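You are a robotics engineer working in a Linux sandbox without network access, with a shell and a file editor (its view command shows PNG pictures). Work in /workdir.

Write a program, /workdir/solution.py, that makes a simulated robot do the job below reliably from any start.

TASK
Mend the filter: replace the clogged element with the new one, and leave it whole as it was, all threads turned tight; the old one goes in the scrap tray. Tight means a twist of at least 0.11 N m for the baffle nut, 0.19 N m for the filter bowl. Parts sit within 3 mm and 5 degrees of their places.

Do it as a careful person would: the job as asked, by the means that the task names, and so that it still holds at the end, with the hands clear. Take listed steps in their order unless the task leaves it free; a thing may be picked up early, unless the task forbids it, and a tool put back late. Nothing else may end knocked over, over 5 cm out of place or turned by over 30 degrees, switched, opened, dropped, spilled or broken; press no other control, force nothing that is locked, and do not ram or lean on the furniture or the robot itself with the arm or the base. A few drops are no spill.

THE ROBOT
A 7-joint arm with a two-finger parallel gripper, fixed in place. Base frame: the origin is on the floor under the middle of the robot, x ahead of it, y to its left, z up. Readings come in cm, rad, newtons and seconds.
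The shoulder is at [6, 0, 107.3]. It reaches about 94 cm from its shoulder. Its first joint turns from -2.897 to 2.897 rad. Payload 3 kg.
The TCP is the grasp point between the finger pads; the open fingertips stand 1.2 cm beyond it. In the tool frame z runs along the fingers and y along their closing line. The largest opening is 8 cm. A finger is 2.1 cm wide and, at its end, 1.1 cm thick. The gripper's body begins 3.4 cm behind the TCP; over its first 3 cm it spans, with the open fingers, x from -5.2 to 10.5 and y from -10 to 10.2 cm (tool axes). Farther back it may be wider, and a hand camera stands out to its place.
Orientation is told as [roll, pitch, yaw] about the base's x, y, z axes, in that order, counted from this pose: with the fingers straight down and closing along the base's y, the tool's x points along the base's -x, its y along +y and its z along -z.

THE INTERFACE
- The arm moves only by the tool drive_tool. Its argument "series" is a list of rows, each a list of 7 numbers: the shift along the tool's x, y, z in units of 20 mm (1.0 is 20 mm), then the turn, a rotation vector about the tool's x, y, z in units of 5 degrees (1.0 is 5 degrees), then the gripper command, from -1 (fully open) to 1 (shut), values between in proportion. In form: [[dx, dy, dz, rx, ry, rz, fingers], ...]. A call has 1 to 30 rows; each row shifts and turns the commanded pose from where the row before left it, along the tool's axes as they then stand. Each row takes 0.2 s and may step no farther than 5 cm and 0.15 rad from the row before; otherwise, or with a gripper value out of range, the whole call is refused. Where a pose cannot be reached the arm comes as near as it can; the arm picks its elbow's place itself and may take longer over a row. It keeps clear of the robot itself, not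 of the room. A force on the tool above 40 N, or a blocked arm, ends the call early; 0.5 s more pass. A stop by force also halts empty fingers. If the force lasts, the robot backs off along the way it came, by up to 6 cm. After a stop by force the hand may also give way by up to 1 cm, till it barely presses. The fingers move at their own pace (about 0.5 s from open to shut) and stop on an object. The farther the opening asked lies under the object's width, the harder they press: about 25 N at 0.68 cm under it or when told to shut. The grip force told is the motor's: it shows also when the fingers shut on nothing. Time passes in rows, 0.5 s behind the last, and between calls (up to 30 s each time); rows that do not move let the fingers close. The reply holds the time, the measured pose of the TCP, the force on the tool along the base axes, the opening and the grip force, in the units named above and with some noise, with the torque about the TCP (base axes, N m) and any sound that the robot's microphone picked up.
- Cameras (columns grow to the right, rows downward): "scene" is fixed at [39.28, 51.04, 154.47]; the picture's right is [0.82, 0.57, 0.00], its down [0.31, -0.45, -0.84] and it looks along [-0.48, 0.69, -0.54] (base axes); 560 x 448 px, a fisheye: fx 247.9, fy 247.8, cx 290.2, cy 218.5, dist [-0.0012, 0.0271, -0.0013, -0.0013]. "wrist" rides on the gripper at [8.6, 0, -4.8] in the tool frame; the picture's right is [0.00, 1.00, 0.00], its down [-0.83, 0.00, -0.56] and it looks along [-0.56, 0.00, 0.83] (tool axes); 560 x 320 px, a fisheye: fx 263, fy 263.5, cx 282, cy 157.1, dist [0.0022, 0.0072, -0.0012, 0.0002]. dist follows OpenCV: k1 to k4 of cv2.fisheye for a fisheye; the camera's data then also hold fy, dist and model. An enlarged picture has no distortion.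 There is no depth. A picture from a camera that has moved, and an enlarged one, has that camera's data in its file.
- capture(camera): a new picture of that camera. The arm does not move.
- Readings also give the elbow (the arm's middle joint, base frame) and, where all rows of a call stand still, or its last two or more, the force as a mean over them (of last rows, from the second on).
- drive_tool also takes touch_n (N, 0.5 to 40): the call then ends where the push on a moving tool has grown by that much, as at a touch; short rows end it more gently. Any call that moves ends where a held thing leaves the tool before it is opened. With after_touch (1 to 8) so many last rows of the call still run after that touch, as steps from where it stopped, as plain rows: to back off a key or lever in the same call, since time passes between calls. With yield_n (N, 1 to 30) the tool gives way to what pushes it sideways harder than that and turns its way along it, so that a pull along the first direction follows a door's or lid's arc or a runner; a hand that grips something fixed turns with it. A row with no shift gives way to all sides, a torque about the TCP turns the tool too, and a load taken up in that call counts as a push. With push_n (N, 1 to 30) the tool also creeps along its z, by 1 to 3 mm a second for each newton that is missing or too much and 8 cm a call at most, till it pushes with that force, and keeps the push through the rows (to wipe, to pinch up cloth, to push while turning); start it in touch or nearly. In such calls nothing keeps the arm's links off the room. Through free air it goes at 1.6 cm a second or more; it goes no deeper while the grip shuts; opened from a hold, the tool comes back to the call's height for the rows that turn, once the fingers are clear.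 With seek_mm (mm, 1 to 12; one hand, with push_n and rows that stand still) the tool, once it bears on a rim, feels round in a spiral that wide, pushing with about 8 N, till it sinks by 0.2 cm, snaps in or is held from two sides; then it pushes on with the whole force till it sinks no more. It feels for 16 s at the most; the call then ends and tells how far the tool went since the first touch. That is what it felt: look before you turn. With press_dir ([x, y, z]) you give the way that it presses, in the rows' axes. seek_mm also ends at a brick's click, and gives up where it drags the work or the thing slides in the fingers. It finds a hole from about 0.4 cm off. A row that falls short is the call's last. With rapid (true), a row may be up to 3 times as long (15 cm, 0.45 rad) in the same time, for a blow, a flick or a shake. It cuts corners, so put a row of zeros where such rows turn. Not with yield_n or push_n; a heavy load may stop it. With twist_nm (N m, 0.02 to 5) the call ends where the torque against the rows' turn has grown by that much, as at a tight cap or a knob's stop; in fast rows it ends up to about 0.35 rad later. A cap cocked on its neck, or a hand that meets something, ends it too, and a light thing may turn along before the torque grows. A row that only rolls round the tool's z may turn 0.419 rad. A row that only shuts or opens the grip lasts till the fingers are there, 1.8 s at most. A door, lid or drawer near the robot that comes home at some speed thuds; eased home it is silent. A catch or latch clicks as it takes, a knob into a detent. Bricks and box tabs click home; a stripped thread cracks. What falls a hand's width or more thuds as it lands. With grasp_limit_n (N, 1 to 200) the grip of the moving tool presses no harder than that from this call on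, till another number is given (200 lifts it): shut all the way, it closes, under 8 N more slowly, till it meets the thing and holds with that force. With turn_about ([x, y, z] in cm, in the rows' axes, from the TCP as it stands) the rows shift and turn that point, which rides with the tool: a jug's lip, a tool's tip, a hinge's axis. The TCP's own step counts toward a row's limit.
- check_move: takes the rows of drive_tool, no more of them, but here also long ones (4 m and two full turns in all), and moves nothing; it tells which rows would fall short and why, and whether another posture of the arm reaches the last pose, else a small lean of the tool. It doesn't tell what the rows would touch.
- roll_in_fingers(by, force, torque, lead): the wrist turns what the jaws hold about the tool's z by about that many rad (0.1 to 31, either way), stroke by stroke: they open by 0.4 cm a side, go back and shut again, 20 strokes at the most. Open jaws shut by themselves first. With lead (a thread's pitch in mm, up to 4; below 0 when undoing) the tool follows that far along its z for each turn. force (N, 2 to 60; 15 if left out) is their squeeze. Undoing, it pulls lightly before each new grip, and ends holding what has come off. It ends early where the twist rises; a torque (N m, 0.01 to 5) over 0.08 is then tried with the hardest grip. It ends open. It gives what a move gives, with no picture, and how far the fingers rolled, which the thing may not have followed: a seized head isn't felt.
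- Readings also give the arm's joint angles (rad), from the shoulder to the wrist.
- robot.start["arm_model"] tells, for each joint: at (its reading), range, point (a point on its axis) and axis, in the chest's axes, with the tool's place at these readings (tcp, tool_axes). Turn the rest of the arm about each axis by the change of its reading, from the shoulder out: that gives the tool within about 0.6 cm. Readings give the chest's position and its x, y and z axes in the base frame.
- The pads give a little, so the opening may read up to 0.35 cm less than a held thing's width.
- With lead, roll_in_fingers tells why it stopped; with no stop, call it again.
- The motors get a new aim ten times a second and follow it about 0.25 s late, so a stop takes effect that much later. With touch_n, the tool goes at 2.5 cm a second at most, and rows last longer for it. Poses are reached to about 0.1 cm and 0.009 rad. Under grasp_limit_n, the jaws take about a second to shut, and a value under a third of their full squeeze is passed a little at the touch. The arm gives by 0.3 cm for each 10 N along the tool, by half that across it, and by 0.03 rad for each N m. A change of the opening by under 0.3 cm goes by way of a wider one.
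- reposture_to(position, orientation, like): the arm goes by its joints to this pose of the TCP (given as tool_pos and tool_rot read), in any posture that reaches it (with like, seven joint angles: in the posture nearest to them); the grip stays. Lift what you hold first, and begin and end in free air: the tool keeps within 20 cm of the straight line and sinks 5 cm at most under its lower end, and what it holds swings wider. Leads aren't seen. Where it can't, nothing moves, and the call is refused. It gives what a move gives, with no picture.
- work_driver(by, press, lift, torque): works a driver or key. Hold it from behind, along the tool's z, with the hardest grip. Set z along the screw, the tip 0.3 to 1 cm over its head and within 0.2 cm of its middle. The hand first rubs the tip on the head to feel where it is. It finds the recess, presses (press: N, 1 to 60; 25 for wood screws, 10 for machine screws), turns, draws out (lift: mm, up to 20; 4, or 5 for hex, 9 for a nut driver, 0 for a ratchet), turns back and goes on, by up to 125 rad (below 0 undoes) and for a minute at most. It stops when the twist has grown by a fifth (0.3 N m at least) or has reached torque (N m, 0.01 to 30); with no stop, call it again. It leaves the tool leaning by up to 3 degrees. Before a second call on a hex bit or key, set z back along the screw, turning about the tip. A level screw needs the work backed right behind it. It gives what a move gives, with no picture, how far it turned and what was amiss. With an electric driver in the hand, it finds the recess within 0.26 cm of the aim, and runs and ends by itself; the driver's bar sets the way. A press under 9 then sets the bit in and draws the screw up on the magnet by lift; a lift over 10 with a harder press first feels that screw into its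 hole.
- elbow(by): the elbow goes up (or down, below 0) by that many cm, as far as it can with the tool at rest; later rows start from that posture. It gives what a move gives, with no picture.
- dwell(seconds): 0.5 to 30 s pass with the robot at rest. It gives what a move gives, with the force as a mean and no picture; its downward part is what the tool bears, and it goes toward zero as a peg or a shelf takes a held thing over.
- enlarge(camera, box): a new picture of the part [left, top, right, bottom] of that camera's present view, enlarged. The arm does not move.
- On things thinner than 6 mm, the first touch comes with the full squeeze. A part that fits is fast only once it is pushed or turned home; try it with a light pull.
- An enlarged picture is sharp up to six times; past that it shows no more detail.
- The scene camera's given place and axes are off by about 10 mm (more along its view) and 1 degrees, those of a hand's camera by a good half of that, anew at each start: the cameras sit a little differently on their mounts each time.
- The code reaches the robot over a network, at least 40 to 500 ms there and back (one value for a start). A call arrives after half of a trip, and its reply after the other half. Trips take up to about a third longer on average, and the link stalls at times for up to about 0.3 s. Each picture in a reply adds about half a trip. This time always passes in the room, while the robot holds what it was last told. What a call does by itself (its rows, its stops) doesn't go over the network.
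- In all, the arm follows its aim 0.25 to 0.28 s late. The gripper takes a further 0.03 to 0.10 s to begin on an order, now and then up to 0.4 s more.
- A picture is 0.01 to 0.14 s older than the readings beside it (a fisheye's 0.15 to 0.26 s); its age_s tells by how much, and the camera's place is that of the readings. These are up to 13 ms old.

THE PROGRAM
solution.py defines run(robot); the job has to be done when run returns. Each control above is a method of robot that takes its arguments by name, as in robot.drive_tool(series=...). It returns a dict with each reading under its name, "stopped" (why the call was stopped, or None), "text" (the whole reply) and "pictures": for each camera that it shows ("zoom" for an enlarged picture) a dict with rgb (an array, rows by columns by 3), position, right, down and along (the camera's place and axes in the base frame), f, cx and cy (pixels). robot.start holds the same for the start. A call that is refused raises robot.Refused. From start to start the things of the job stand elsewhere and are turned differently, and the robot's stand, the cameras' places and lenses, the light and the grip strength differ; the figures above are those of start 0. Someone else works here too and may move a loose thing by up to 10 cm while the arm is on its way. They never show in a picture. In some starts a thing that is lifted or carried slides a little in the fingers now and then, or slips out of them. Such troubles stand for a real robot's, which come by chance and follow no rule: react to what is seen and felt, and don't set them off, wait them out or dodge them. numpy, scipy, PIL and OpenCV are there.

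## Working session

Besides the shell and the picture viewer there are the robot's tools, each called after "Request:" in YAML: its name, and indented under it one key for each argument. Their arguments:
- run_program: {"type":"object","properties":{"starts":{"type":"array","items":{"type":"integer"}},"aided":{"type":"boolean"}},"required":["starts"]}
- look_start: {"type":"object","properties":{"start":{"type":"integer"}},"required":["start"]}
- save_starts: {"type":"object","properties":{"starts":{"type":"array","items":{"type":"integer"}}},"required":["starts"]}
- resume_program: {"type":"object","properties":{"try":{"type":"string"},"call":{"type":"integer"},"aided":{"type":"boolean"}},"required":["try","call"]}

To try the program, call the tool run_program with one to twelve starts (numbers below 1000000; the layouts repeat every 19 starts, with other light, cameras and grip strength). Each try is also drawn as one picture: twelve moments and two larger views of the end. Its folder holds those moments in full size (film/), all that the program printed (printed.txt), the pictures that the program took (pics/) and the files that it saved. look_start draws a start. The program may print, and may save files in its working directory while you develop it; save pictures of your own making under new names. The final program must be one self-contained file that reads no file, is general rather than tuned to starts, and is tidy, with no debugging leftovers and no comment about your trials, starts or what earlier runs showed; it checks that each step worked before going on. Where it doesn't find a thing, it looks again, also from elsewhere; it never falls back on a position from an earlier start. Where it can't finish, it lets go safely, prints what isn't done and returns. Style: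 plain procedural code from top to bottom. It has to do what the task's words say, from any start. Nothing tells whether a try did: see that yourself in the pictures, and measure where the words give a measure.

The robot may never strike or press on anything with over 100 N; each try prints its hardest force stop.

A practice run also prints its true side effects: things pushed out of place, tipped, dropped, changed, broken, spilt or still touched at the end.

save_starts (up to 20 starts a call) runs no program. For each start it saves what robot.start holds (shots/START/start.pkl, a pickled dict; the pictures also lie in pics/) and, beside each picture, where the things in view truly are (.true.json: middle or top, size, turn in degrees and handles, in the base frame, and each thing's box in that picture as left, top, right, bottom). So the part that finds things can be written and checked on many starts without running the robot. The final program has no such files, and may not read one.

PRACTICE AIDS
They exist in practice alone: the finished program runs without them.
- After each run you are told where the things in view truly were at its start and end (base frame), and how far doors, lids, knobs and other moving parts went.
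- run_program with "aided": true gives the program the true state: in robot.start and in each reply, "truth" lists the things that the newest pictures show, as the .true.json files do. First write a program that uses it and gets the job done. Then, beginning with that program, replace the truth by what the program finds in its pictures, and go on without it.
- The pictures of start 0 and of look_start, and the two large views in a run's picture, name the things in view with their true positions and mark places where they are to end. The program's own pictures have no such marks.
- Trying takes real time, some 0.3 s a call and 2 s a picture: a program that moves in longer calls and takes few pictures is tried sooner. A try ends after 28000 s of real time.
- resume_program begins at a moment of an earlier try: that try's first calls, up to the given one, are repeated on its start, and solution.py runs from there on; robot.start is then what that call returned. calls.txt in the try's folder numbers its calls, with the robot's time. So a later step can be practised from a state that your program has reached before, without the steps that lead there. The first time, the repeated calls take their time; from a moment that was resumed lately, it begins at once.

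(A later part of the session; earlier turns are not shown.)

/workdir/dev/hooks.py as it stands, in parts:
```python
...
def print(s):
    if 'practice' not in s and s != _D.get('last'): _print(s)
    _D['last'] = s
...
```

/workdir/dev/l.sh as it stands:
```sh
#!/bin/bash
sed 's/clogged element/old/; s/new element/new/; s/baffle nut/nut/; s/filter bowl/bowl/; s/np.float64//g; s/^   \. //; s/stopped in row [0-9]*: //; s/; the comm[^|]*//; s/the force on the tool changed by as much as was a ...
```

```bash
cd /workdir; cat dev/src/3_see.py
```

```text
# ---------------------------------------------------------------- pictures

def place_camera(pic, mount=None):
    """Give a picture its camera's place and axes, from the tool's pose and the camera's mount."""
    offset, axes = mount or arm["mount"]
    point, tool = pic["tool"]
    return dict(pic, eye=point + tool @ offset, axes=axes @ tool.T)


def bend(pic, angle):
    return np.polyval([*pic["dist"][::-1], 1], angle ** 2)


def project(pic, points):
    local = (points - pic["eye"]) @ pic["axes"].T
    if pic.get("model") == "fisheye":
        radius = np.maximum(np.hypot(local[..., 0], local[..., 1]), 1e-9)
        angle = np.arctan2(radius, local[..., 2])
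        scale = angle * bend(pic, angle) / radius
    else:
        scale = 1 / np.maximum(local[..., 2], 1e-3)
    return local[..., :2] * scale[..., None] * [pic["f"], pic.get("fy", pic["f"])] + [pic["cx"], pic["cy"]]


def at_height(eye, rays, height):
    return eye + rays * ((height - eye[2]) / np.minimum(rays[..., 2:], -0.05))


def unproject(pic, pixels, height):
    """Where pixels of a fisheye picture lie on a level plane."""
    flat = (np.reshape(pixels, (-1, 2)) - [pic["cx"], pic["cy"]]) / [pic["f"], pic["fy"]]
    angle = radius = np.maximum(np.linalg.norm(flat, axis=1, keepdims=True), 1e-9)
    for _ in range(4):
        angle = radius / bend(pic, angle)
    return at_height(pic["eye"], np.c_[flat / radius * np.sin(angle), np.cos(angle)] @ pic["axes"], height)


def resample(pic, layer, points):
    return cv2.remap(pic[layer], project(pic, points).astype(np.float32), None, cv2.INTER_LINEAR)


def prepare(raw):
    """Place a new picture and add two layers: its logarithm, and the pixels that lens and fingers leave free."""
    pic = place_camera(dict(raw, tool=(arm["point"], arm["axes"])))
    pic["log"] = np.log(raw["rgb"].astype(np.float32) + 10)
    pic["valid"] = np.ones(raw["rgb"].shape[:2], np.float32)
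    if pic.get("model") == "fisheye":
        rows, columns = np.indices(pic["valid"].shape)
        pic["valid"][np.hypot(columns - pic["cx"], rows - pic["cy"]) > 1.05 * pic["f"]] = 0
        for side in (-1, 1):
            finger = project(pic, arm["point"] + finger_points(arm["gap"], side) @ arm["axes"].T)
            cv2.fillConvexPoly(pic["valid"], cv2.convexHull(finger.round().astype(np.int32)), 0)
    pic["valid"] = cv2.erode(pic["valid"], np.ones((7, 7)), borderValue=0)
    return pic


def look(robot, about=None, half=10.0):
    """A picture from the wrist at rest; with a point, an enlarged one of its surroundings."""
    drive(robot, [arm["aim"]])
    if about is None:
        return prepare(robot.capture(camera="wrist")["pictures"]["wrist"])
    lens = place_camera(dict(arm["lens"], tool=(arm["point"], arm["axes"])))
    centre, size = project(lens, about), lens["f"] * half / np.linalg.norm(about - lens["eye"])
    limits = np.array(lens["rgb"].shape[1::-1])
    box = np.r_[np.clip(centre - size, 0, limits - 40), np.clip(centre + size, 40, limits)]
    return prepare(robot.enlarge(camera="wrist", box=box.astype(int).tolist())["pictures"]["zoom"])


def viewpoint(robot, target, height, turn=0.0, slant=0.4, pitch=0.0):
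    """A pose from which the camera sees the target from that height, slanting by that much if in reach."""
    yaw = bearing(target) + turn
    for back in np.arange(0, 0.8, 0.1):
        eye = target + height * (UP - np.tan(slant) * heading(yaw)[0] - back * heading(bearing(target))[0])
        lean = pitch - 0.6 * back * np.cos(turn)
        point = eye - tool_axes(yaw, lean) @ arm["mount"][0]
        if in_reach(robot, point, yaw, lean):
            return point, yaw, lean
    raise Setback("no place to look from is in reach")


# ---------------------------------------------------------------- finding the bench and its fixed things

def blobs(pic, colour):
    """Outlines of the patches that stand out from grey in a colour, largest first."""
    red, green, blue = np.moveaxis(cv2.GaussianBlur(pic["log"], (0, 0), 1) - arm["grey"], 2, 0)
    yellow = (red - blue > 0.36) & (green - blue > np.maximum(0.27, 0.64 * (red - blue)))
    mask = yellow if colour == "yellow" else blue - red > 0.2
    mask = cv2.morphologyEx((mask * pic["valid"]).astype(np.uint8), cv2.MORPH_CLOSE, np.ones((5, 5)))
    outlines = cv2.findContours(mask, cv2.RETR_EXTERNAL, cv2.CHAIN_APPROX_NONE)[0]
    return sorted((o for o in outlines if cv2.contourArea(o) > 25), key=cv2.contourArea, reverse=True)


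def footprint(pic, outline, bench):
    """Centre, size and turn of the tray that would show this outline on a bench of that height."""
    foot, rim = (cv2.convexHull(unproject(pic, outline, bench + h)[:, :2].astype(np.float32)) for h in (0, TRAY[2]))
    area, shape = cv2.intersectConvexConvex(foot, rim)
    return cv2.minAreaRect(shape) if area > 0 else ((0, 0), (0, 0), 0)


def tray_in(pic, bench=None):
    """The tray's centre and yaw, or None. If the bench's height isn't given, the tray's size tells it."""
    for outline in blobs(pic, "yellow")[:3]:
        heights = pic["eye"][2] - np.arange(15, 70, 0.5) if bench is None else [bench]
        height = min(heights, key=lambda h: abs(np.prod(footprint(pic, outline, h)[1]) - 4 * TRAY[0] * TRAY[1]))
        centre, size, turn = footprint(pic, outline, height)
        if np.abs(np.sort(size) / 2 - TRAY[:2]).max() < 0.9:
            return np.array([*centre, height]), np.radians(turn + 90 * (size[0] > size[1]))
    return None


def screws_in(pic, centre, yaw, span):
    """Corner numbers, pixels and places of the base plate's screws, if three or more show; else None."""
    step = 0.04
    points = lattice(centre + SCREW_TOP * UP, heading(0), 11, 11, step)
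    radius = np.linalg.norm(lattice(0, np.eye(2), 0.7, 0.7, step), axis=2)
    ring = cv2.GaussianBlur(((radius > 0.25) & (radius < 0.5)).astype(np.float32), (0, 0), 1.2)
    fit = cv2.matchTemplate(np.exp(resample(pic, "log", points)).mean(2), ring, cv2.TM_CCOEFF_NORMED)
    peaks = np.argwhere((fit == cv2.dilate(fit, np.ones((25, 25)))) & (fit > 0.55))
    if len(peaks) < 3:
        return None
    quality, places = fit[tuple(peaks.T)], points[tuple((peaks + len(ring) // 2).T)]
    seen, pattern = places[:, 0] + 1j * places[:, 1], SCREWS @ [1, 1j]
    best, result = 1.9, None
    for first, second in np.argwhere(np.abs(np.abs(seen[:, None] - seen) / 11.6 - 1) < 0.15):
        for a, b in ((0, 1), (3, 2)):
            turn = (seen[second] - seen[first]) / (pattern[b] - pattern[a])
            misses = np.abs((seen[first] + (pattern - pattern[a]) * turn)[:, None] - seen)
            corners = np.flatnonzero(misses.min(1) < 0.35)
            which = misses.argmin(1)[corners]
            if len(corners) >= 3 and abs(wrap(np.angle(turn) - yaw)) < span and quality[which].sum() > best:
                best, result = quality[which].sum(), (corners, project(pic, places[which]), places[which])
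    return result


def search_filter(robot):
    """Sweep over the bench until a blue head shows that has the base plate's screws round it."""
    start, radius = arm["point"], np.clip(apart(arm["point"], SHOULDER), 40, 55)
    for swing in (None, 0, 0.5, -0.5, 1.0, -1.0, 1.6, -1.6):
        if swing is not None:
            turn = np.clip(bearing(start) + swing, -2.4, 2.4)
            for azimuth in np.linspace(bearing(arm["point"]), turn, 4)[1:]:
                move(robot, SHOULDER * FLAT + radius * heading(azimuth)[0] + (start[2] + 3) * UP, azimuth, 0)
        tray = tray_in(look(robot))
        if tray is None:
            continue
        move(robot, *viewpoint(robot, tray[0], 45, slant=0.55))
        pic = look(robot)
        tray = tray_in(pic) or tray
        for outline in blobs(pic, "blue")[:6]:
            patch = unproject(pic, outline, tray[0][2] + 4)
            centre = (patch.min(0) + patch.max(0)) / 2 - 4 * UP
            if apart(centre, tray[0]) > 55 or not 2 < apart(patch, centre).max() < 9:
                continue
            move(robot, *viewpoint(robot, centre, 40))
            near = look(robot, centre, 12)
            screws = screws_in(near, centre, bearing(centre), np.pi / 2)
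            if screws:
                room["tray"] = tray
                return near, screws
    raise Setback("the filter was not found")


def calibrate(robot, pic, screws):
    """Solve for the filter's place and the camera's mount from the screws in views from several sides."""
    corners, _, places = screws
    pattern = np.c_[SCREWS[corners] @ [1, 1j], np.ones(len(corners))]
    turn, centre = np.linalg.lstsq(pattern, places[:, 0] + 1j * places[:, 1], rcond=None)[0]
    guess = np.r_[centre.real, centre.imag, places[0, 2] - SCREW_TOP, np.angle(turn), np.zeros(6)]
    views, (offset, axes) = [(pic, screws)], arm["mount"]

    def mount(x):
        return offset + x[4:7], Rotation.from_rotvec(x[7:]).as_matrix() @ axes

    def errors(x):
        heads = x[:3] + SCREWS @ heading(x[3]) + SCREW_TOP * UP
        misses = [(project(place_camera(view, mount(x)), heads[which]) - pixels).ravel() / view["f"] * 1000
                  for view, (which, pixels, _) in views]
        return np.concatenate(misses + [x[4:7] / 1.0, x[7:] / 0.015])

    for height, turn, slant, pitch in ((32, 0, 0.5, -0.3), (29, 1.5, 0.15, 0.3), (27, 2.9, 0.35, 0),
                                       (25, 1.5, 0.35, 0), (25, 0, 0.35, 0), (25, -1.4, 0.35, 0),
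                                       (30, 0.8, 0.3, -0.1), (30, -0.8, 0.3, 0.2)):
        guess = least_squares(errors, guess, loss="soft_l1", x_scale="jac").x
        arm["mount"] = mount(guess)
        move(robot, *viewpoint(robot, guess[:3], height, turn, slant, pitch))
        pic = look(robot, guess[:3] + SCREW_TOP * UP, 9.5)
        screws = screws_in(pic, guess[:3], guess[3], 0.3)
        if screws:
            views.append((pic, screws))
        if len(views) == 7:
            break
    guess = least_squares(errors, guess, loss="soft_l1", x_scale="jac").x
    if len(views) < 5 or np.median(np.abs(errors(guess))) > 2:
        raise Setback("the filter could not be measured")
    arm["mount"] = mount(guess)
    room.update(base=guess[:3], yaw=guess[3])


def bench_in(pic):
    """The outline of the plain surface round the filter, or None."""
    step = 0.5
    points = lattice(room["base"], heading(0), 55, 55, step)
    shade = cv2.GaussianBlur(resample(pic, "log", points), (0, 0), 0.8)
    rough = cv2.morphologyEx(shade, cv2.MORPH_GRADIENT, np.ones((3, 3))).max(2)
    plain = ((rough < 0.1) & (resample(pic, "valid", points) > 0.9)).astype(np.uint8)
    patches = cv2.connectedComponents(cv2.erode(plain, np.ones((5, 5))), connectivity=4)[1]
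    near = patches[(apart(points, room["base"]) < 18) & (patches > 0)]
    if not near.size:
        return None
    surface = cv2.dilate((patches == np.bincount(near).argmax()).astype(np.uint8), np.ones((7, 7)))
    return cv2.convexHull(points[surface > 0][:, :2].astype(np.float32))


def leaflet_in(pic):
    """The leaflet that leans behind the filter, found by its long bright lower edge, as a list of obstacles."""
    best, found = 0.08, []
    for yaw in room["yaw"] + np.arange(-0.4, 0.41, 0.015):
        points = lattice(room["base"] + 24 * heading(yaw)[0], heading(yaw), 17, 50, 0.25)
        shade, valid = resample(pic, "log", points).mean(2), resample(pic, "valid", points) > 0.9
        rise = np.clip(shade[3:] - shade[:-3], -0.25, 0.25) * valid[3:] * valid[:-3]
        _, score, _, (column, row) = cv2.minMaxLoc(cv2.blur(rise, (168, 3), borderType=cv2.BORDER_CONSTANT))
        if score > best:
            edge = points[row + 1, column]
            best, found = score, [block(edge + 9.5 * heading(yaw)[0], yaw, (9.8, 22.5), 27, lean=0.48)]
    return found


def survey(robot):
    """Find the filter, the bench's edges, the leaflet and the tray."""
    calibrate(robot, *search_filter(robot))
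    for height, turn in ((46, 0), (48, 0.6), (48, -0.6), (50, 0)):
        move(robot, *viewpoint(robot, room["base"], height, turn, 0.58))
        pic = look(robot)
        room.update(bench=bench_in(pic), leaflet=leaflet_in(pic), tray=tray_in(pic, room["base"][2]) or room["tray"])
        if room["bench"] is not None and room["leaflet"]:
            break
    if room["bench"] is None:
        raise Setback("the bench was not made out")


def find_tray(robot):
    """Bring the tray's place up to date."""
    for height, turn in ((26, 0), (40, 0), (40, 1.2), (46, -1.2)):
        travel(robot, *viewpoint(robot, room["tray"][0], height, turn))
        tray = tray_in(look(robot), room["base"][2])
        if tray:
            room["tray"] = tray
            return
    raise Setback("the scrap tray was not found")


# ---------------------------------------------------------------- finding the loose parts

def draw(name, foot, axis, eye, centre, half, step):
    """How a part looks from the eye, on the lattice through the centre that faces the eye."""
    ray, size, rim = unit(centre - eye), round(half / step), spokes(axis)
    frame = across(ray)[::-1].T

    def pixels(points):
        to = points - eye
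        return (16 * (to @ frame * ((centre - eye) @ ray) / (to @ ray)[..., None] / step + size)).astype(np.int32)

    image, faces = np.ones((2 * size + 1, 2 * size + 1, 3), np.float32), []
    if "glass" in PARTS[name]:
        shell = np.concatenate([foot + height * axis + radius * rim for radius, height in PARTS[name]["glass"]])
        cv2.fillConvexPoly(image, cv2.convexHull(pixels(shell)), GLASS.tolist(), shift=4)
    for colour, outline in PARTS[name]["solids"]:
        for (r0, h0), (r1, h1) in zip(outline, outline[1:]):
            low, high = foot + h0 * axis + r0 * rim, foot + h1 * axis + r1 * rim
            quads = np.stack([low[:-1], low[1:], high[1:], high[:-1]], 1)
            normals = unit((h1 - h0) * unit(rim[1:] + rim[:-1]) - (r1 - r0) * axis)
            to = quads.mean(1) - eye
            front = (to * normals).sum(1) < 0
            faces += zip(np.linalg.norm(to[front], axis=1), pixels(quads[front]),
                         colour * (0.62 + 0.38 * normals[front, 2:]))
    for _, quad, colour in sorted(faces, key=lambda face: -face[0]):
        cv2.fillConvexPoly(image, quad, colour.tolist(), shift=4)
    return image


def edges(image, blur):
    """Gradients of brightness and hue in a logarithmic image, with the strong ones levelled."""
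    layers = cv2.GaussianBlur(np.dstack([image.mean(2), 0.7 * (image[..., 0] - image[..., 2])]), (0, 0), blur)
    slopes = np.dstack(np.gradient(layers, axis=(0, 1))) * 3 * blur
    return (slopes / np.sqrt((slopes ** 2).sum(2, keepdims=True) + 0.2 ** 2)).astype(np.float32)


def for_part(pic, name):
    """The picture without glints on glass, and with a layer added: the pixels that have the part's colour."""
    if "glass" in PARTS[name]:
        size = int(0.75 * pic["f"] / (pic["eye"][2] - room["base"][2])) | 1
        disc = cv2.getStructuringElement(cv2.MORPH_ELLIPSE, (size, size))
        pic = dict(pic, log=cv2.morphologyEx(pic["log"], cv2.MORPH_OPEN, disc))
    shade = cv2.GaussianBlur(pic["log"], (0, 0), 1) - arm["grey"]
    colour = np.log(PARTS[name]["solids"][0][0] + 0.08)
    light = shade.mean(2) - np.median(shade.mean(2)[pic["valid"] > 0])
    hue = np.linalg.norm(shade - shade.mean(2, keepdims=True) - (colour - colour.mean()), axis=2)
    return dict(pic, like=np.float32((hue < 0.24) & (light > -0.9 if colour.mean() > 0 else light < -0.15)))


def without_known_things(pic, name):
    """The picture with only the open bench left to be used."""
    corners = np.c_[room["bench"][:, 0], np.full(len(room["bench"]), room["base"][2])]
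    edge = np.linspace(corners, np.roll(corners, -1, 0), 20, axis=1).reshape(-1, 3)
    mask = np.zeros_like(pic["valid"])
    cv2.fillPoly(mask, [project(pic, edge - unit(edge - room["base"])).astype(np.int32)], 1)
    turn = spokes(UP)[:, :2]
    square = turn / np.abs(turn).max(1, keepdims=True)
    for b in obstacles(but=name):
        rim = b["centre"] + (square * b["half"] + turn * b["radius"]) @ b["axes"]
        for height in np.linspace(0, b["top"], int(4 * b["top"]) + 2):
            section = project(pic, rim + height * (UP + b["lean"] * b["axes"][0]))
            cv2.fillPoly(mask, [section.round().astype(np.int32)], 0)
    return dict(pic, valid=pic["valid"] * cv2.erode(mask, np.ones((5, 5))))


def match(pic, name, place, axes, reach, step, floor=None):
    """Of a part's given leans, the one that fits best within reach of a place: (score, foot, axis)."""
    part, eye = PARTS[name], pic["eye"]
    floor = floor_at(place) if floor is None else floor
    half = np.hypot(part["length"] / 2, part["radius"]) * 1.15 + 0.5
    size, ray = round(half / step), unit(place - eye)
    points = lattice(place, across(ray), half + reach, half + reach, step)
    valid = cv2.erode(resample(pic, "valid", points), np.ones((3, 3)))
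    seen = edges(resample(pic, "log", points), 1.3) * valid[..., None]
    unlike = (1 - resample(pic, "like", points)) * valid
    energy, best = (seen ** 2).sum(2), (0.0, place, UP)
    if ((energy > 0.2) * (1 - unlike)).sum() * step < 2.5:
        return best
    blur = np.hypot(1.3, np.linalg.norm(place - eye) / pic["f"] / step)
    for axis in axes:
        to_foot = -axis * part["length"] / 2
        level = floor + foot_height(name, axis) - to_foot[2]
        image = draw(name, at_height(eye, ray, level) + to_foot, axis, eye, place, half, step)
        model = edges(np.log(image + 0.08), blur)
        weight, outline = (model ** 2).sum(2), (image != 1).any(2)
        body = (outline & (np.abs(image - GLASS).max(2) > 0.01)).astype(np.float32)
        shown = np.maximum(cv2.matchTemplate(valid, weight, cv2.TM_CCORR), 0.7 * weight.sum())
        found = cv2.matchTemplate(energy, cv2.dilate(outline.astype(np.float32), np.ones((7, 7))), cv2.TM_CCORR)
        scores = cv2.matchTemplate(seen, model, cv2.TM_CCORR) / (shown * np.sqrt(np.clip(found / shown, 0.6, 1.3)))
        scores *= np.minimum(1, 1.25 - cv2.matchTemplate(unlike, body, cv2.TM_CCORR) / body.sum())
        _, score, _, (column, row) = cv2.minMaxLoc(scores)
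        if score > best[0]:
            best = score, at_height(eye, unit(points[row + size, column + size] - eye), level) + to_foot, axis
    return best


def leans(tilt, yaws):
    """A part's possible axes at one tilt."""
    if np.sin(tilt) < 0.1:
        return [np.cos(tilt) * UP]
    return [np.cos(tilt) * UP + np.sin(tilt) * heading(yaw)[0] for yaw in yaws]


def refine(pic, name, foot, axis):
    """Improve a rough fit of a part."""
    for spread, reach, step in ((0.3, 0.9, 0.08), (0.08, 0.3, 0.05)):
        yaws = np.arctan2(axis[1], axis[0]) + np.linspace(-spread, spread, 7)
        place = foot + axis * PARTS[name]["length"] / 2
        score, foot, axis = match(pic, name, place, leans(np.arccos(axis[2]), yaws), reach, step)
    return score, foot, axis


def part_in(pic, name, centre, radius):
    """The best fit (score, foot, axis) of a loose part to a picture, within a radius of a point."""
    part, rough, tile = PARTS[name], [], 7.0
    yaws = np.arange(0, np.pi if name in (OLD, NEW) else 2 * np.pi, np.pi / 9)
    centre = centre * FLAT + (room["base"][2] + part["radius"]) * UP
    for place in lattice(centre, heading(0), radius, radius, tile).reshape(-1, 3):
        in_view = np.all(np.abs(project(pic, place) - [pic["cx"], pic["cy"]]) < (pic["cx"] + 20, pic["cy"] + 20))
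        if in_view and apart(place, centre) < radius + 4 and apart(place, pic["eye"]) < 50:
            rough += [match(pic, name, place, leans(tilt, yaws), 0.6 * tile + 1, 0.1 + part["radius"] / 28)
                      for tilt in part["tilts"]]
    fits = [refine(pic, name, foot, axis) for score, foot, axis in sorted(rough, key=lambda fit: -fit[0])[:6]
            if score > 0.3]
    return max(fits, key=lambda fit: fit[0], default=(0.0, centre, UP))


def open_view(robot, name, target, height, turn):
    """Go and look at a place on the bench. Gives a picture that is ready to be searched for the part."""
    travel(robot, *viewpoint(robot, target * FLAT + room["base"] * UP, height, turn))
    pic = look(robot)
    room["tray"] = tray_in(pic, room["base"][2]) or room["tray"]
    return without_known_things(for_part(pic, name), name)


def locate(robot, name):
    """Look for a loose part where it was last, then all over the bench from several sides."""
    base, (ahead, left) = room["base"], heading(room["yaw"])
    last, near = room["parts"].get(name, (base,))[0], 0.75 * PARTS[name]["length"]
    set_fingers(robot, 8)
    for target, height, turn in ((last, 25, 0), (last, 36, 1.5), (base - 14 * ahead, 42, 0), (base, 38, -1.4),
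                                 (base + 8 * ahead, 38, 2.9), (base + 28 * left - 12 * ahead, 38, 0),
                                 (base - 28 * left - 12 * ahead, 38, 0)):
        pic = open_view(robot, name, target, height, turn)
        score, foot, axis = part_in(pic, name, last, near)
        if score < 0.62:
            score, foot, axis = max((score, foot, axis), part_in(pic, name, target, 35), key=lambda fit: fit[0])
        if score > 0.42 and (apart(foot, target) > 5 or height > 30):
            score, foot, axis = part_in(open_view(robot, name, foot, 24, turn), name, foot, near)
        if score > 0.52:
            room["parts"][name] = foot, axis
            return True
    room["parts"].pop(name, None)
    return False


def look_round(robot, first):
    """Bring the places of all parts up to date that are neither on the filter nor in the tray."""
    for name in sorted(PARTS, key=lambda name: name != first):
        if name not in room["fitted"] and not (name in room["parts"] and in_tray(middle_of(name))):
            locate(robot, name)
```

```bash
cd /workdir; cat dev/sum.py dev/ev.sh; ls; ls tries 2>/dev/null | tail -30
```

```text
import sys,re,glob,numpy as np
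for d in sorted(glob.glob(f'runs/{sys.argv[1]}_start*'),key=lambda d:int(d.split('start')[1])):
    L=open(d+'/log.txt').read().split('\n'); T=[];cur=None;off=[];F=0;sc=[];ev=[];near=[]
    for l in L:
        if '> ' in l[:6] and ' tighten ' in l: cur=[]; T.append(cur)
        elif l.startswith('  = tighten'): cur=None
        elif cur is not None and 'Mz' in l: cur.append(float(re.search(r'Mz (\S+)',l)[1]))
        if l.startswith('  = off_seat'): off.append(l.split()[-1])
        x=re.search(r' F \[([^\]]*)\]',l)
        if x: F=max(F,np.linalg.norm([float(v) for v in x[1].split()]))
        x=re.search(r' SEE .* (\w+) rad .* OK scores \[\((\S+),',l)
        if x: sc.append(x[1][0]+x[2][1:])
        x=re.search(r' NEAR pic \d+ \w+ (\w+) (\S+)',l)
        if x: near.append(x[1][0]+x[2][1:])
        if l.startswith('!!') and (not ev or l.split()[1]!=ev[-1].split()[0]): ev.append(' '.join(l.split()[1:3]+l.split()[4:]))
    print(d[5:],'Fmax %.0f'%F,'T',*['/'.join('%.2f'%v for v in t[-4:])+'(%d)'%len(t) for t in T],'seat',*off,'| see',*sc,'| near',*near,ev if ev else '')
#!/bin/bash
# ev.sh RUN FROM TO [pattern of call lines to keep]
awk -v a=$2 -v b=$3 -v p="${4:-STOP|thud}" '{ if ($1=="." || $1 ~ /^>/ || $1=="!!" || $1=="SEE") t=$2+0; if (t>=a && t<=b && ($1!="." || $0 ~ p)) print }' /workdir/runs/$1/log.txt | grep -v '^>.*plan_\|^>.*still_there' | bash /workdir/dev/l.sh | sed 's/follow<move<*//; s/ Mz [^ ]*//; s/array//g; s/(\([-0-9.e]*\))/\1/g; s/ cpu [0-9.]*//' | cut -c1-200
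__pycache__
dev
pics
runs
shots
solution.py
start0
```

```bash
cd /workdir; ls runs | tail -30; cat dev/l.sh; cat > /tmp/js.py <<'E'
import sys,re,glob,numpy as np
np.set_printoptions(precision=2,suppress=True,linewidth=200)
for p in sys.argv[1:]:
  for d in sorted(glob.glob(f'runs/{p}_start*'),key=lambda d:int(d.split('start')[1])):
    Q=[]
    for l in open(d+'/log.txt'):
        x=re.search(r' q \[([^\]]*)\]',l)
        if x: Q.append([float(v) for v in x[1].split()])
    Q=np.array(Q)
    if len(Q): print(d[5:],Q.min(0),Q.max(0))
E
python3 /tmp/js.py 035 034 2>&1 | head -40
```

```text
032_start54
032_start7
033_start112
033_start113
033_start114
033_start115
033_start116
033_start117
033_start118
033_start119
033_start120
033_start121
033_start122
033_start123
034_start119
034_start24
034_start43
034_start5
035_start124
035_start125
035_start126
035_start127
035_start128
035_start129
035_start130
035_start131
035_start132
035_start133
035_start138
035_start140
#!/bin/bash
sed 's/clogged element/old/; s/new element/new/; s/baffle nut/nut/; s/filter bowl/bowl/; s/np.float64//g; s/^   \. //; s/stopped in row [0-9]*: //; s/; the comm[^|]*//; s/the force on the tool changed by as much as was asked/touch/; s/\(\.[0-9][0-9]\)[0-9]*/\1/g; s/  */ /g; s/<attempt//; s/<mend//; s/ est \[[^]]*\]//'
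035_start124 [ 0.23 -0.33 -0.25  1.31 -0.73  0.53 -2.69] [1.27 0.98 0.78 2.43 0.2  1.28 1.47]
035_start125 [ 0.17 -0.39 -0.66  1.58 -0.74  0.44 -2.83] [1.5  0.98 0.87 2.31 0.51 1.32 1.46]
035_start126 [ 0.17 -0.58 -1.05  0.83 -0.64  0.35 -3.05] [1.72 1.28 0.78 2.49 0.85 1.35 1.42]
035_start127 [-0.35 -0.59 -0.8   1.25 -0.97  0.32 -3.09] [1.69 1.09 1.28 2.52 0.55 1.49 1.61]
035_start128 [ 0.14 -0.74 -0.3   1.21 -0.79  0.41 -2.71] [1.2  1.08 0.92 2.56 0.24 1.32 1.5 ]
035_start129 [ 0.11 -0.56 -0.26  1.23 -0.96  0.39 -2.77] [1.33 1.13 1.1  2.57 0.19 1.3  1.62]
035_start130 [ 0.35 -0.18 -0.44  0.77 -0.76 -0.13 -2.77] [1.38 1.41 0.83 2.25 0.38 1.55 1.46]
035_start131 [ 0.12 -0.63 -0.27  0.93 -0.88  0.46 -2.7 ] [1.13 1.19 0.96 2.63 0.22 1.32 1.53]
035_start132 [-1.71 -1.26 -1.62  1.53 -1.33  0.41 -3.01] [2.86 1.14 2.54 2.5  1.15 1.55 1.68]
035_start133 [ 0.38 -0.33 -0.55  1.28 -0.73  0.45 -2.79] [1.54 1.05 0.84 2.34 0.43 1.26 1.49]
035_start138 [ 0.2  -0.27 -0.35  0.86 -1.16  0.62 -2.77] [1.25 1.15 0.94 2.1  0.32 1.44 1.6 ]
035_start140 [ 0.03 -0.5  -0.52  0.94 -1.   -0.04 -2.8 ] [1.57 1.29 1.14 2.52 0.36 1.32 1.62]
034_start5 [ 0.6  -0.36 -0.06  0.57 -0.52  0.73 -2.75] [1.08 1.01 0.57 2.39 0.05 1.72 1.39]
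034_start24 [ 0.91 -0.31 -0.43  0.51 -0.22  0.72 -2.82] [1.39 0.99 0.24 2.36 0.35 1.74 1.38]
034_start43 [ 0.78 -0.48 -0.2   0.51 -0.41  0.67 -2.77] [1.22 0.99 0.46 2.27 0.18 1.73 1.41]
034_start119 [ 0.87 -0.1  -0.34  0.52 -0.31  0.72 -2.82] [1.3  0.97 0.31 1.98 0.28 1.75 1.31]
```

```bash
cd /workdir; head -c 9000 runs/035_start132/log.txt | cut -c1-230; grep -n '!!' runs/035_start132/log.txt
```

```text
   . 0.00 run<run<<module> p [ 11.84  36.37 113.65] r [0. 0. 0.] F [ 0.4 -0.7  0.2] Mz -0.01 g 8.02 0.00 q [ 1.36 -0.6   0.05  2.48  0.03  1.27  1.39]  
> 0.00 survey
>> 0.00 search_filter
   . 0.80 look<look<search_filter p [ 11.85  36.36 113.64] r [0. 0. 0.] F [-0.4  0.8 -0.1] Mz 0.00 g 8.02 0.00 q [ 1.36 -0.6   0.05  2.48  0.03  1.27  1.39]  
   . 3.80 follow<follow<move p [ 46.51  21.09 113.18] r [0.   0.   0.48] F [-0.5  1.  -0.3] Mz -0.02 g 8.02 0.10 q [ 1.24 -0.41 -0.67  2.24 -0.26  1.24  0.22]  
   . 4.60 look<look<search_filter p [ 46.55  21.08 113.21] r [ 0.   -0.    0.48] F [-0.2 -0.2  0.3] Mz 0.02 g 8.02 0.00 q [ 1.23 -0.41 -0.67  2.24 -0.26  1.24  0.22]  
   . 6.80 follow<follow<move p [ 36.74  40.46 109.03] r [-0.    0.    0.92] F [ 0.3 -0.3  0.5] Mz 0.02 g 8.02 0.10 q [ 1.43 -0.15 -0.49  2.17 -0.08  1.11  0.06]  
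   . 7.50 look<look<search_filter p [ 36.74  40.46 109.01] r [0.   0.   0.92] F [ 0.8  0.3 -0.2] Mz 0.04 g 8.02 0.00 q [ 1.43 -0.15 -0.49  2.17 -0.08  1.1   0.06]  
>> 7.50 calibrate
   . 9.10 follow<follow<move p [ 37.33  42.7  104.38] r [-0.   -0.3   0.94] F [0.  0.6 0.8] Mz 0.01 g 8.02 0.10 q [ 1.47 -0.17 -0.53  2.4  -0.15  0.58  0.11]  
   . 9.90 look<look<calibrate p [ 37.32  42.71 104.38] r [ 0.   -0.3   0.94] F [1.1 0.6 0.4] Mz 0.02 g 8.02 0.00 q [ 1.47 -0.17 -0.53  2.41 -0.15  0.58  0.11]  
   . 13.90 follow<follow<move p [39.92 50.55 96.4 ] r [0.   0.3  2.45] F [-0.2  0.1  0.8] Mz 0.00 g 8.02 0.10 q [ 1.51  0.37 -0.5   1.92 -0.15  0.95 -1.32]  
   . 14.70 look<look<calibrate p [39.9  50.57 96.39] r [0.   0.3  2.45] F [-0.2  0.7 -0.5] Mz -0.01 g 8.02 0.00 q [ 1.51  0.37 -0.5   1.92 -0.15  0.95 -1.32]  
   . 18.30 follow<follow<move p [42.69 49.41 96.47] r [-0.   -0.   -2.44] F [ 0.   0.  -0.4] Mz 0.02 g 8.02 0.10 q [ 1.17  0.33 -0.25  1.93  0.1   0.9  -2.98]  
   . 19.10 look<look<calibrate p [42.72 49.4  96.47] r [-0.   -0.   -2.44] F [ 0.6 -0.7 -0.1] Mz -0.02 g 8.02 0.10 q [ 1.17  0.33 -0.25  1.93  0.1   0.9  -2.98]  
   . 22.80 follow<follow<move p [41.98 48.41 94.5 ] r [-0.    0.    2.44] F [ 0.3  0.2 -0.6] Mz 0.02 g 8.02 0.00 q [ 1.33  0.34 -0.42  2.    0.18  0.84 -1.62]  
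   . 23.60 look<look<calibrate p [41.99 48.4  94.5 ] r [-0.    0.    2.44] F [0.  0.3 0.4] Mz -0.01 g 8.02 0.00 q [ 1.33  0.34 -0.42  2.    0.18  0.84 -1.62]  
   . 27.50 follow<follow<move p [41.38 48.5  94.5 ] r [ 0.   -0.    0.94] F [ 0.4 -0.4 -0.3] Mz -0.01 g 8.02 0.00 q [ 1.56  0.38 -0.65  2.    0.3   0.86 -0.2 ]  
   . 28.30 look<look<calibrate p [41.38 48.5  94.49] r [ 0.   -0.    0.94] F [ 0.2 -0.1 -0.3] Mz -0.02 g 8.02 0.00 q [ 1.56  0.38 -0.65  2.    0.3   0.86 -0.2 ]  
   . 31.90 follow<follow<move p [41.46 49.12 94.51] r [-0.    0.   -0.46] F [0.4 1.3 0.5] Mz 0.03 g 8.02 0.00 q [ 1.76  0.48 -0.88  1.96  0.47  0.92  1.1 ]  
   . 32.80 look<look<calibrate p [41.51 49.13 94.53] r [-0.    0.   -0.46] F [ 0.5 -1.   0. ] Mz -0.03 g 8.02 0.00 q [ 1.75  0.48 -0.88  1.96  0.47  0.92  1.1 ]  
   . 36.50 follow<follow<move p [ 28.92  31.57 115.59] r [ 0.   -0.    0.94] F [-0.1  1.3  0.9] Mz -0.03 g 8.02 0.00 q [ 1.88 -0.76 -0.72  2.35 -0.48  1.43  0.45]  
   . 37.30 look<look<survey p [ 28.92  31.6  115.58] r [ 0.   -0.    0.94] F [-0.5  0.7 -0.3] Mz -0.01 g 8.02 0.20 q [ 1.89 -0.76 -0.72  2.35 -0.48  1.43  0.45]  
  = room [41.72 48.8  73.96] 44.98 true [41.7, 48.8, 84.2] tray (array([61.74, 30.38, 73.96]), np.float64(0.7904684892178229)) leaflet [(array([51.63, 76.21, 73.96]), array([0.49, 0.87, 0.  ]))]
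> 37.30 locate new element
   . 39.50 set_fingers<locate<look_round p [ 28.92  31.6  115.58] r [ 0.   -0.    0.94] F [-0.1  0.2 -0.2] Mz 0.01 g 8.02 0.00 q [ 1.89 -0.76 -0.72  2.35 -0.48  1.43  0.45]  
   . 42.80 follow<follow<travel p [40.89 47.31 96.04] r [0.   0.   0.94] F [0.  0.4 0.2] Mz 0.02 g 8.02 0.00 q [ 2.86 -1.09 -1.62  1.96 -1.13  1.35  0.68]  
   . 43.60 follow<follow<move p [40.73 47.33 96.06] r [0.   0.   0.94] F [-0.2 -0.7  0.7] Mz 0.00 g 8.02 0.10 q [ 2.86 -1.09 -1.62  1.96 -1.13  1.35  0.68]  
   . 44.40 look<look<open_view p [40.72 47.33 96.06] r [0.   0.   0.94] F [ 0.3 -0.1 -0.3] Mz 0.01 g 8.02 0.00 q [ 2.86 -1.09 -1.62  1.96 -1.13  1.35  0.68]  
 SEE 44.40 pic 11 new element rad 3.00 cpu 0.12 NONE scores []
 SEE 44.40 pic 11 new element rad 35 cpu 5.29 OK scores [(0.75, 0), (0.75, 0), (0.75, 0), (0.74, 0)] at [20.07 55.58 75.96] yaw 0.00 err [ 0.07 -0.12 -0.04] true tilt 0 38.00
   . 51.60 follow<follow<travel p [33.59 48.32 95.95] r [-0.01 -0.04  1.06] F [-0.1  0.3 -0.5] Mz 0.02 g 8.02 0.00 q [ 2.86 -1.07 -1.57  2.1  -1.17  1.3   0.72]  
   . 52.40 follow<follow<move p [32.99 48.37 95.93] r [ 0.   -0.05  1.06] F [-0.2  0.1  0.4] Mz 0.00 g 8.02 0.20 q [ 2.86 -1.07 -1.57  2.12 -1.17  1.29  0.73]  
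   . 53.20 look<look<open_view p [32.99 48.36 95.93] r [ 0.   -0.05  1.06] F [-0.9 -0.2 -0.3] Mz -0.05 g 8.02 0.00 q [ 2.86 -1.08 -1.57  2.12 -1.17  1.29  0.73]  
 SEE 53.20 pic 12 new element rad 3.00 cpu 0.35 OK scores [(0.75, 0), (0.48, 90)] at [20.07 55.62 75.96] yaw 0.00 err [ 0.07 -0.08 -0.04] true tilt 0 38.00
> 53.20 take_off filter bowl
>> 53.20 take_from_filter filter bowl
   . 55.30 follow<follow<travel p [34.91 48.22 96.12] r [ 0.   -0.05  0.76] F [ 0.8  0.1 -0.2] Mz 0.02 g 8.02 0.00 q [ 2.85 -1.09 -1.57  2.08 -1.18  1.32  1.  ]  
   . 56.10 follow<follow<move p [35.78 48.27 95.91] r [ 0.   -0.05  0.76] F [0.4 0.2 0.4] Mz -0.02 g 8.02 0.00 q [ 2.86 -1.12 -1.57  2.07 -1.2   1.33  0.99]  
   . 57.30 set_fingers<reach_for_fitted<take_from_filter p [35.79 48.28 95.91] r [ 0.   -0.05  0.76] F [ 0.2 -0.3  0.5] Mz -0.01 g 7.57 0.00 q [ 2.86 -1.12 -1.57  2.07 -1.2   1.33  0.99]  
   . 59.10 follow<follow<move p [37.78 48.08 95.01] r [ 0.01 -0.05  0.43] F [ 0.8 -0.1  0.7] Mz 0.01 g 7.57 0.10 q [ 2.86 -1.13 -1.59  2.04 -1.23  1.34  1.29]  
   . 59.90 follow<follow<move p [38.02 48.05 95.02] r [ 0.01 -0.05  0.41] F [ 0.1  0.4 -0.1] Mz 0.02 g 7.57 0.00 q [ 2.86 -1.13 -1.59  2.04 -1.23  1.33  1.3 ]  
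   . 60.70 follow<follow<move p [38.28 47.94 94.81] r [ 0.01 -0.05  0.35] F [-0.6 -0.4 -0.6] Mz 0.01 g 7.57 0.10 q [ 2.86 -1.2  -1.57  2.03 -1.28  1.39  1.37]  
   . 61.50 follow<follow<move p [38.34 47.97 94.8 ] r [ 0.01 -0.05  0.34] F [ 0.2  0.8 -0.8] Mz 0.02 g 7.57 0.00 q [ 2.86 -1.2  -1.57  2.02 -1.28  1.39  1.39]  
   . 62.30 follow<follow<move p [38.55 47.91 94.76] r [ 0.01 -0.05  0.31] F [0.2 0.1 0. ] Mz -0.02 g 7.57 0.10 q [ 2.86 -1.21 -1.57  2.02 -1.29  1.4   1.41]  
   . 63.80 follow<follow<move p [39.09 47.77 94.11] r [ 0.01 -0.05  0.3 ] F [-0.9  0.7  0.3] Mz 0.02 g 7.57 0.10 q [ 2.85 -1.26 -1.56  2.02 -1.33  1.43  1.42]  
!! 63.80 take_from_filter Refused row 1 steps farther than a row can; nothing moved
!! 63.80 take_off Refused row 1 steps farther than a row can; nothing moved
> 63.80 clear_hand
   . 65.10 set_fingers<clear_hand<attempt p [39.09 47.76 94.11] r [ 0.01 -0.05  0.3 ] F [ 0.6 -0.5  0. ] Mz -0.05 g 8.01 0.00 q [ 2.85 -1.26 -1.56  2.02 -1.33  1.43  1.42]  
   . 71.70 follow<follow<move p [ 38.94  47.87 102.89] r [ 0.   -0.06  0.3 ] F [-0.1  0.4 -0.1] Mz 0.00 g 8.01 0.10 q [ 2.84 -1.1  -1.46  1.95 -1.15  1.48  1.36]  
   . 75.70 follow<follow<move p [ 38.95  47.73 107.8 ] r [ 0.   -0.05  0.3 ] F [-0.5  0.4  0.1] Mz -0.01 g 8.01 0.10 q [ 2.84 -1.06 -1.39  1.89 -1.07  1.55  1.33]  
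   . 79.70 unwind_arm<clear_hand<attempt p [ 35.54  40.35 108.96] r [0.   0.   0.94] F [-0.7  0.9  0.2] Mz 0.01 g 8.01 0.00 q [ 0.92 -0.15  0.02  2.2   0.    1.1   0.  ]  
> 79.70 locate new element
   . 80.90 set_fingers<locate<look_round p [ 35.53  40.35 108.95] r [-0.    0.    0.94] F [ 0.2 -0.6  0.1] Mz -0.04 g 8.01 0.10 q [ 0.92 -0.15  0.02  2.2   0.    1.1   0.  ]  
   . 83.40 follow<follow<travel p [19.41 53.83 96.01] r [-0.01  0.    1.33] F [0.  0.7 0. ] Mz -0.01 g 8.01 0.00 q [ 1.1   0.16  0.24  2.17 -0.06  0.81  0.04]  
   . 84.20 follow<follow<move p [19.27 53.87 94.57] r [ 0.   -0.    1.33] F [ 0.1  0.4 -0.1] Mz 0.01 g 8.01 0.00 q [ 1.1   0.19  0.24  2.18 -0.06  0.78  0.04]  
   . 85.00 look<look<open_view p [19.28 53.87 94.55] r [ 0.   -0.    1.33] F [-0.1 -0.1  0.6] Mz 0.00 g 8.01 0.00 q [ 1.1   0.19  0.24  2.18 -0.06  0.78  0.04]  
 SEE 85.00 pic 13 new element rad 3.00 cpu 0.40 OK scores [(0.82, 0), (0.26, 90)] at [20.08 55.61 75.96] yaw 0.00 err [ 0.08 -0.09 -0.04] true tilt 0 38.00
> 85.00 take_off filter bowl
>> 85.00 take_from_filter filter bowl
   . 89.70 follow<follow<travel p [41.8  48.77 94.43] r [ 0.   -0.   -0.47] F [0.7 0.  0.1] Mz -0.02 g 8.01 0.00 q [ 1.    0.32 -0.07  1.99  0.03  0.83  1.39]  
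   . 90.60 follow<follow<move p [41.76 48.7  93.67] r [ 0.   -0.   -0.46] F [-0.1  0.9  0.1] Mz 0.00 g 8.01 0.00 q [ 1.04  0.33 -0.11  2.    0.05  0.81  1.37]  
   . 91.80 set_fingers<reach_for_fitted<take_from_filter p [41.78 48.73 93.69] r [-0.    0.   -0.46] F [ 0.7  0.7 -1. ] Mz 0.01 g 7.61 0.00 q [ 1.04  0.33 -0.11  1.99  0.05  0.82  1.37]  
   . 92.60 follow<follow<move p [41.83 48.79 91.77] r [ 0.    0.   -0.46] F [-0.1 -0.1  0.9] Mz 0.00 g 7.61 0.20 q [ 1.03  0.36 -0.1   2.    0.05  0.78
47:!! 63.80 take_from_filter Refused row 1 steps farther than a row can; nothing moved
48:!! 63.80 take_off Refused row 1 steps farther than a row can; nothing moved
```

```bash
cd /workdir; grep -n 'STOP' runs/035_start138/log.txt | bash dev/l.sh | cut -c1-220 | grep -v touch | head; n=$(grep -n 'STOP' runs/035_start138/log.txt | grep -v 'as was asked\|torque\|twist' | head -1 | cut -d: -f1); sed -n "$((n-25)),$((n+12))p" runs/035_start138/log.txt | bash dev/l.sh | cut -c1-200
```

```text
360: . 533.40 feel_in<fit_element p [45.3 66.55 82.58] r [0.02 0.44 3.13] F [0.2 0.1 1.4] Mz -0.03 g 2.65 37.20 q [ 0.84 0.99 0.38 1.27 -0.95 0.92 -1.49] STOP it sank and bears again, or is held from two sides| off [-0.4
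464: . 711.30 spin<screw_on p [45.24 66.49 85.48] r [-0. -0. 1.93] F [0.4 0.2 0.9] Mz 0.09 g 2.31 36.80 q [ 0.84 1.01 0.33 1.09 -0.32 1.08 -0.76] STOP the torque grew by the amount asked| off [ 0.01 -0.06 0.98] tilt 0 ya
523: . 786.70 follow<follow<move p [45.22 66.46 86.84] r [-0.01 -0. -0.37] F [0.8 5.3 7.9] Mz 0.03 g 4.82 34.70 q [ 1.05 0.97 -0.03 1.09 0.02 1.09 1.4 ] STOP the force on the tool passed its limit at 44 N (the readings a
530: . 789.00 follow<follow<move p [45.22 66.49 86.87] r [-0.02 -0.01 -0.37] F [2.7 5.2 0.3] Mz -0.02 g 4.82 34.80 q [ 1.06 0.98 -0.03 1.07 0.01 1.11 1.4 ] STOP the force on the tool passed its limit at 46 N (the reading
662: . 1224.60 spin<screw_on p [45.22 66.41 86.06] r [ 0. -0. 1.03] F [ 0.4 0. -0.5] Mz -0.23 g 4.83 36.40 q [ 0.79 1.02 0.4 1.1 -0.38 1.09 0.17] STOP the torque grew by the amount asked| off [-0.11 -0.03 1.86] tilt 0 ya
490.20 follow<follow<travel p [40.55 56.34 92.31] r [-0. 0.45 3.12] F [ 0.7 -0.4 0.3] Mz 0.01 g 4.60 0.00 q [ 0.66 0.5 0.47 1.88 -0.92 0.81 -1.4 ] 
491.30 follow<follow<move p [40.65 56.07 86.11] r [-0. 0.45 3.11] F [ 0.1 -1. 0. ] Mz -0.02 g 4.60 0.10 q [ 0.7 0.61 0.41 1.87 -1.02 0.74 -1.3 ] 
495.40 follow<follow<move p [40.76 56.19 81.17] r [-0. 0.45 3.11] F [-0.1 0.2 1.1] Mz -0.01 g 4.60 0.10 q [ 0.73 0.71 0.36 1.83 -1.1 0.7 -1.23] 
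>>>> 495.40 still_there new
496.20 look<look<still_there p [40.73 56.19 81.18] r [-0. 0.45 3.11] F [ 0.4 0.1 -0.5] Mz 0.01 g 4.60 0.00 q [ 0.73 0.71 0.36 1.83 -1.1 0.7 -1.23] 
 NEAR pic 31 new 0.81 err [ 0.14 0.01 -0.03]
 = still_there True
497.50 follow<follow<move p [40.71 56.29 81.07] r [-0. 0.45 3.11] F [-0.5 0. -0.1] Mz -0.03 g 4.60 0.30 q [ 0.74 0.71 0.36 1.83 -1.1 0.7 -1.23] 
498.30 follow<follow<move p [40.76 56.46 81.19] r [-0. 0.45 3.11] F [-0.5 0.6 0.2] Mz 0.01 g 4.60 0.00 q [ 0.74 0.71 0.36 1.82 -1.1 0.7 -1.23] 
501.80 follow<follow<move p [40.69 56.42 76.97] r [-0. 0.45 3.11] F [ 0. -0.2 -0.2] Mz 0.03 g 4.60 0.10 q [ 0.77 0.8 0.32 1.78 -1.16 0.67 -1.18] 
503.30 set_fingers<take_hold<pick p [40.67 56.44 76.95] r [0. 0.45 3.11] F [ 0. -0.2 0. ] Mz 0.02 g 2.65 37.00 q [ 0.76 0.8 0.33 1.78 -1.15 0.67 -1.18] 
505.00 follow<follow<move p [40.71 56.38 78.52] r [0. 0.45 3.11] F [ 0. -0.7 -0.2] Mz 0.01 g 2.65 37.20 q [ 0.75 0.77 0.34 1.8 -1.13 0.68 -1.2 ] | off [-0.41 -0.02 0.83] tilt 0 yaw -105.00
>>> 505.00 plan_release
 = plan_release (array([45.19, 66.46, 82.55]), (3.11), (0.44), (0.0), (6.29))
>> 505.00 lower_onto_filter new 0 3.11 0.45
507.10 follow<follow<move p [40.74 56.32 80.54] r [0. 0.45 3.11] F [-1.1 0.1 -0.1] Mz 0.01 g 2.65 36.80 q [ 0.74 0.72 0.36 1.82 -1.1 0.7 -1.23] | off [-0.44 0.02 0.83] tilt 0 yaw -105.00
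509.40 follow<follow<travel p [45.3 66.5 89.51] r [0. 0.45 3.11] F [-0.5 0.8 0.1] Mz 0.00 g 2.65 37.00 q [ 0.81 0.87 0.43 1.32 -0.91 0.98 -1.52] | off [-0.44 0. 0.91] tilt 0 yaw -105.00
510.20 follow<follow<move p [45.16 66.56 89.37] r [0. 0.45 3.11] F [ 0.1 -0.5 -0.7] Mz 0.03 g 2.65 37.00 q [ 0.81 0.88 0.43 1.32 -0.91 0.98 -1.52] | off [-0.47 0.06 0.85] tilt 0 yaw -105.00
511.10 follow<follow<move p [45.22 66.44 89.4 ] r [0. 0.45 3.11] F [0. 0.9 0.5] Mz -0.01 g 2.65 37.70 q [ 0.81 0.87 0.43 1.33 -0.91 0.97 -1.52] | off [-0.41 0.04 0.8 ] tilt 0 yaw -105.00
515.10 follow<follow<move p [45.17 66.54 84.56] r [0. 0.45 3.11] F [-0.2 0.2 0.6] Mz -0.03 g 2.65 36.80 q [ 0.83 0.95 0.39 1.31 -0.95 0.92 -1.48] | off [-0.48 0.04 0.84] tilt 0 yaw -105.00
516.00 follow<follow<move p [45.17 66.55 84.56] r [0. 0.45 3.11] F [ 0.4 0.5 -0.5] Mz -0.03 g 2.65 36.40 q [ 0.83 0.95 0.4 1.31 -0.95 0.92 -1.48] | off [-0.48 0.05 0.84] tilt 0 yaw -105.00
516.90 follow<follow<move p [45.17 66.55 84.56] r [0. 0.45 3.11] F [ 0.5 -0.1 0.6] Mz 0.03 g 2.65 37.40 q [ 0.83 0.95 0.4 1.31 -0.95 0.92 -1.48] | off [-0.48 0.05 0.84] tilt 0 yaw -105.00
517.80 follow<follow<move p [45.29 66.46 84.56] r [0. 0.45 3.11] F [ 0.4 -0.7 0.5] Mz -0.01 g 2.65 36.70 q [ 0.83 0.95 0.39 1.31 -0.95 0.92 -1.48] | off [-0.41 -0.04 0.87] tilt 0 yaw -105.00
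518.60 follow<follow<move p [45.18 66.44 84.45] r [0. 0.45 3.11] F [-0.1 -0.1 0.7] Mz 0.00 g 2.65 36.90 q [ 0.83 0.95 0.39 1.31 -0.95 0.92 -1.48] | off [-0.39 0.04 0.87] tilt 0 yaw -105.00
520.40 follow<follow<move p [45.25 66.43 83.51] r [-0. 0.45 3.11] F [ 1.6 2.5 -1.2] Mz -0.03 g 2.65 36.50 q [ 0.83 0.96 0.39 1.31 -0.96 0.9 -1.47] STOP touch| off [-0.44 0.03 0.8 ] tilt 0 yaw -105.00
533.40 feel_in<fit_element p [45.3 66.55 82.58] r [0.02 0.44 3.13] F [0.2 0.1 1.4] Mz -0.03 g 2.65 37.20 q [ 0.84 0.99 0.38 1.27 -0.95 0.92 -1.49] STOP it sank and bears again, or is held from two sid
534.90 set_fingers<fit_element p [45.3 66.55 82.58] r [0.02 0.44 3.13] F [-0.3 0.1 0.5] Mz 0.00 g 4.85 0.10 q [ 0.84 1. 0.38 1.27 -0.95 0.93 -1.49] 
>> 534.90 off_seat new
536.40 follow<follow<move p [45.2 66.69 92.83] r [0. 0.44 3.13] F [ 0. -0.8 0.2] Mz 0.00 g 4.85 0.00 q [ 0.81 0.83 0.44 1.32 -0.87 1.01 -1.57] 
541.00 follow<follow<travel p [44.78 64.41 92.97] r [0. 0. 1.04] F [ 0.4 -0.5 0.7] Mz 0.02 g 4.85 0.00 q [ 0.82 0.82 0.31 1.23 -0.25 1.12 0.11] 
541.90 look<look<off_seat p [44.77 64.4 92.97] r [0. 0. 1.04] F [-0.6 -0.3 0.4] Mz 0.00 g 4.85 0.00 q [ 0.82 0.82 0.31 1.23 -0.25 1.13 0.11] 
545.90 follow<follow<travel p [47.09 65.71 93.04] r [ 0. -0. 2.54] F [ 0.4 -0.5 1. ] Mz -0.02 g 4.85 0.10 q [ 0.72 0.98 0.52 1.02 -0.45 1.24 -1.35] 
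546.80 look<look<off_seat p [47.09 65.71 93.06] r [ 0. -0. 2.53] F [ 0.2 -0.7 -0.5] Mz 0.00 g 4.85 0.10 q [ 0.72 0.98 0.52 1.02 -0.45 1.24 -1.35] 
 = off_seat 0.06
> 546.80 locate nut
548.60 set_fingers<locate<look_round p [47.09 65.71 93.05] r [ 0. -0. 2.53] F [0. 0.8 0.4] Mz 0.00 g 8.00 0.00 q [ 0.72 0.98 0.52 1.02 -0.45 1.24 -1.35] 
549.70 follow<follow<move p [47.1 65.72 93.38] r [ 0. -0. 2.53] F [ 0. -0.1 -0.7] Mz 0.00 g 8.00 0.10 q [ 0.72 0.97 0.52 1.02 -0.45 1.25 -1.35] 
552.80 follow<follow<travel p [24.59 69.8 93.16] r [-0.01 -0. 1.32] F [-0.3 0.3 0.1] Mz 0.02 g 8.00 0.10 q [ 1. 0.72 0.41 1.43 -0.32 1.05 0.16] 
```

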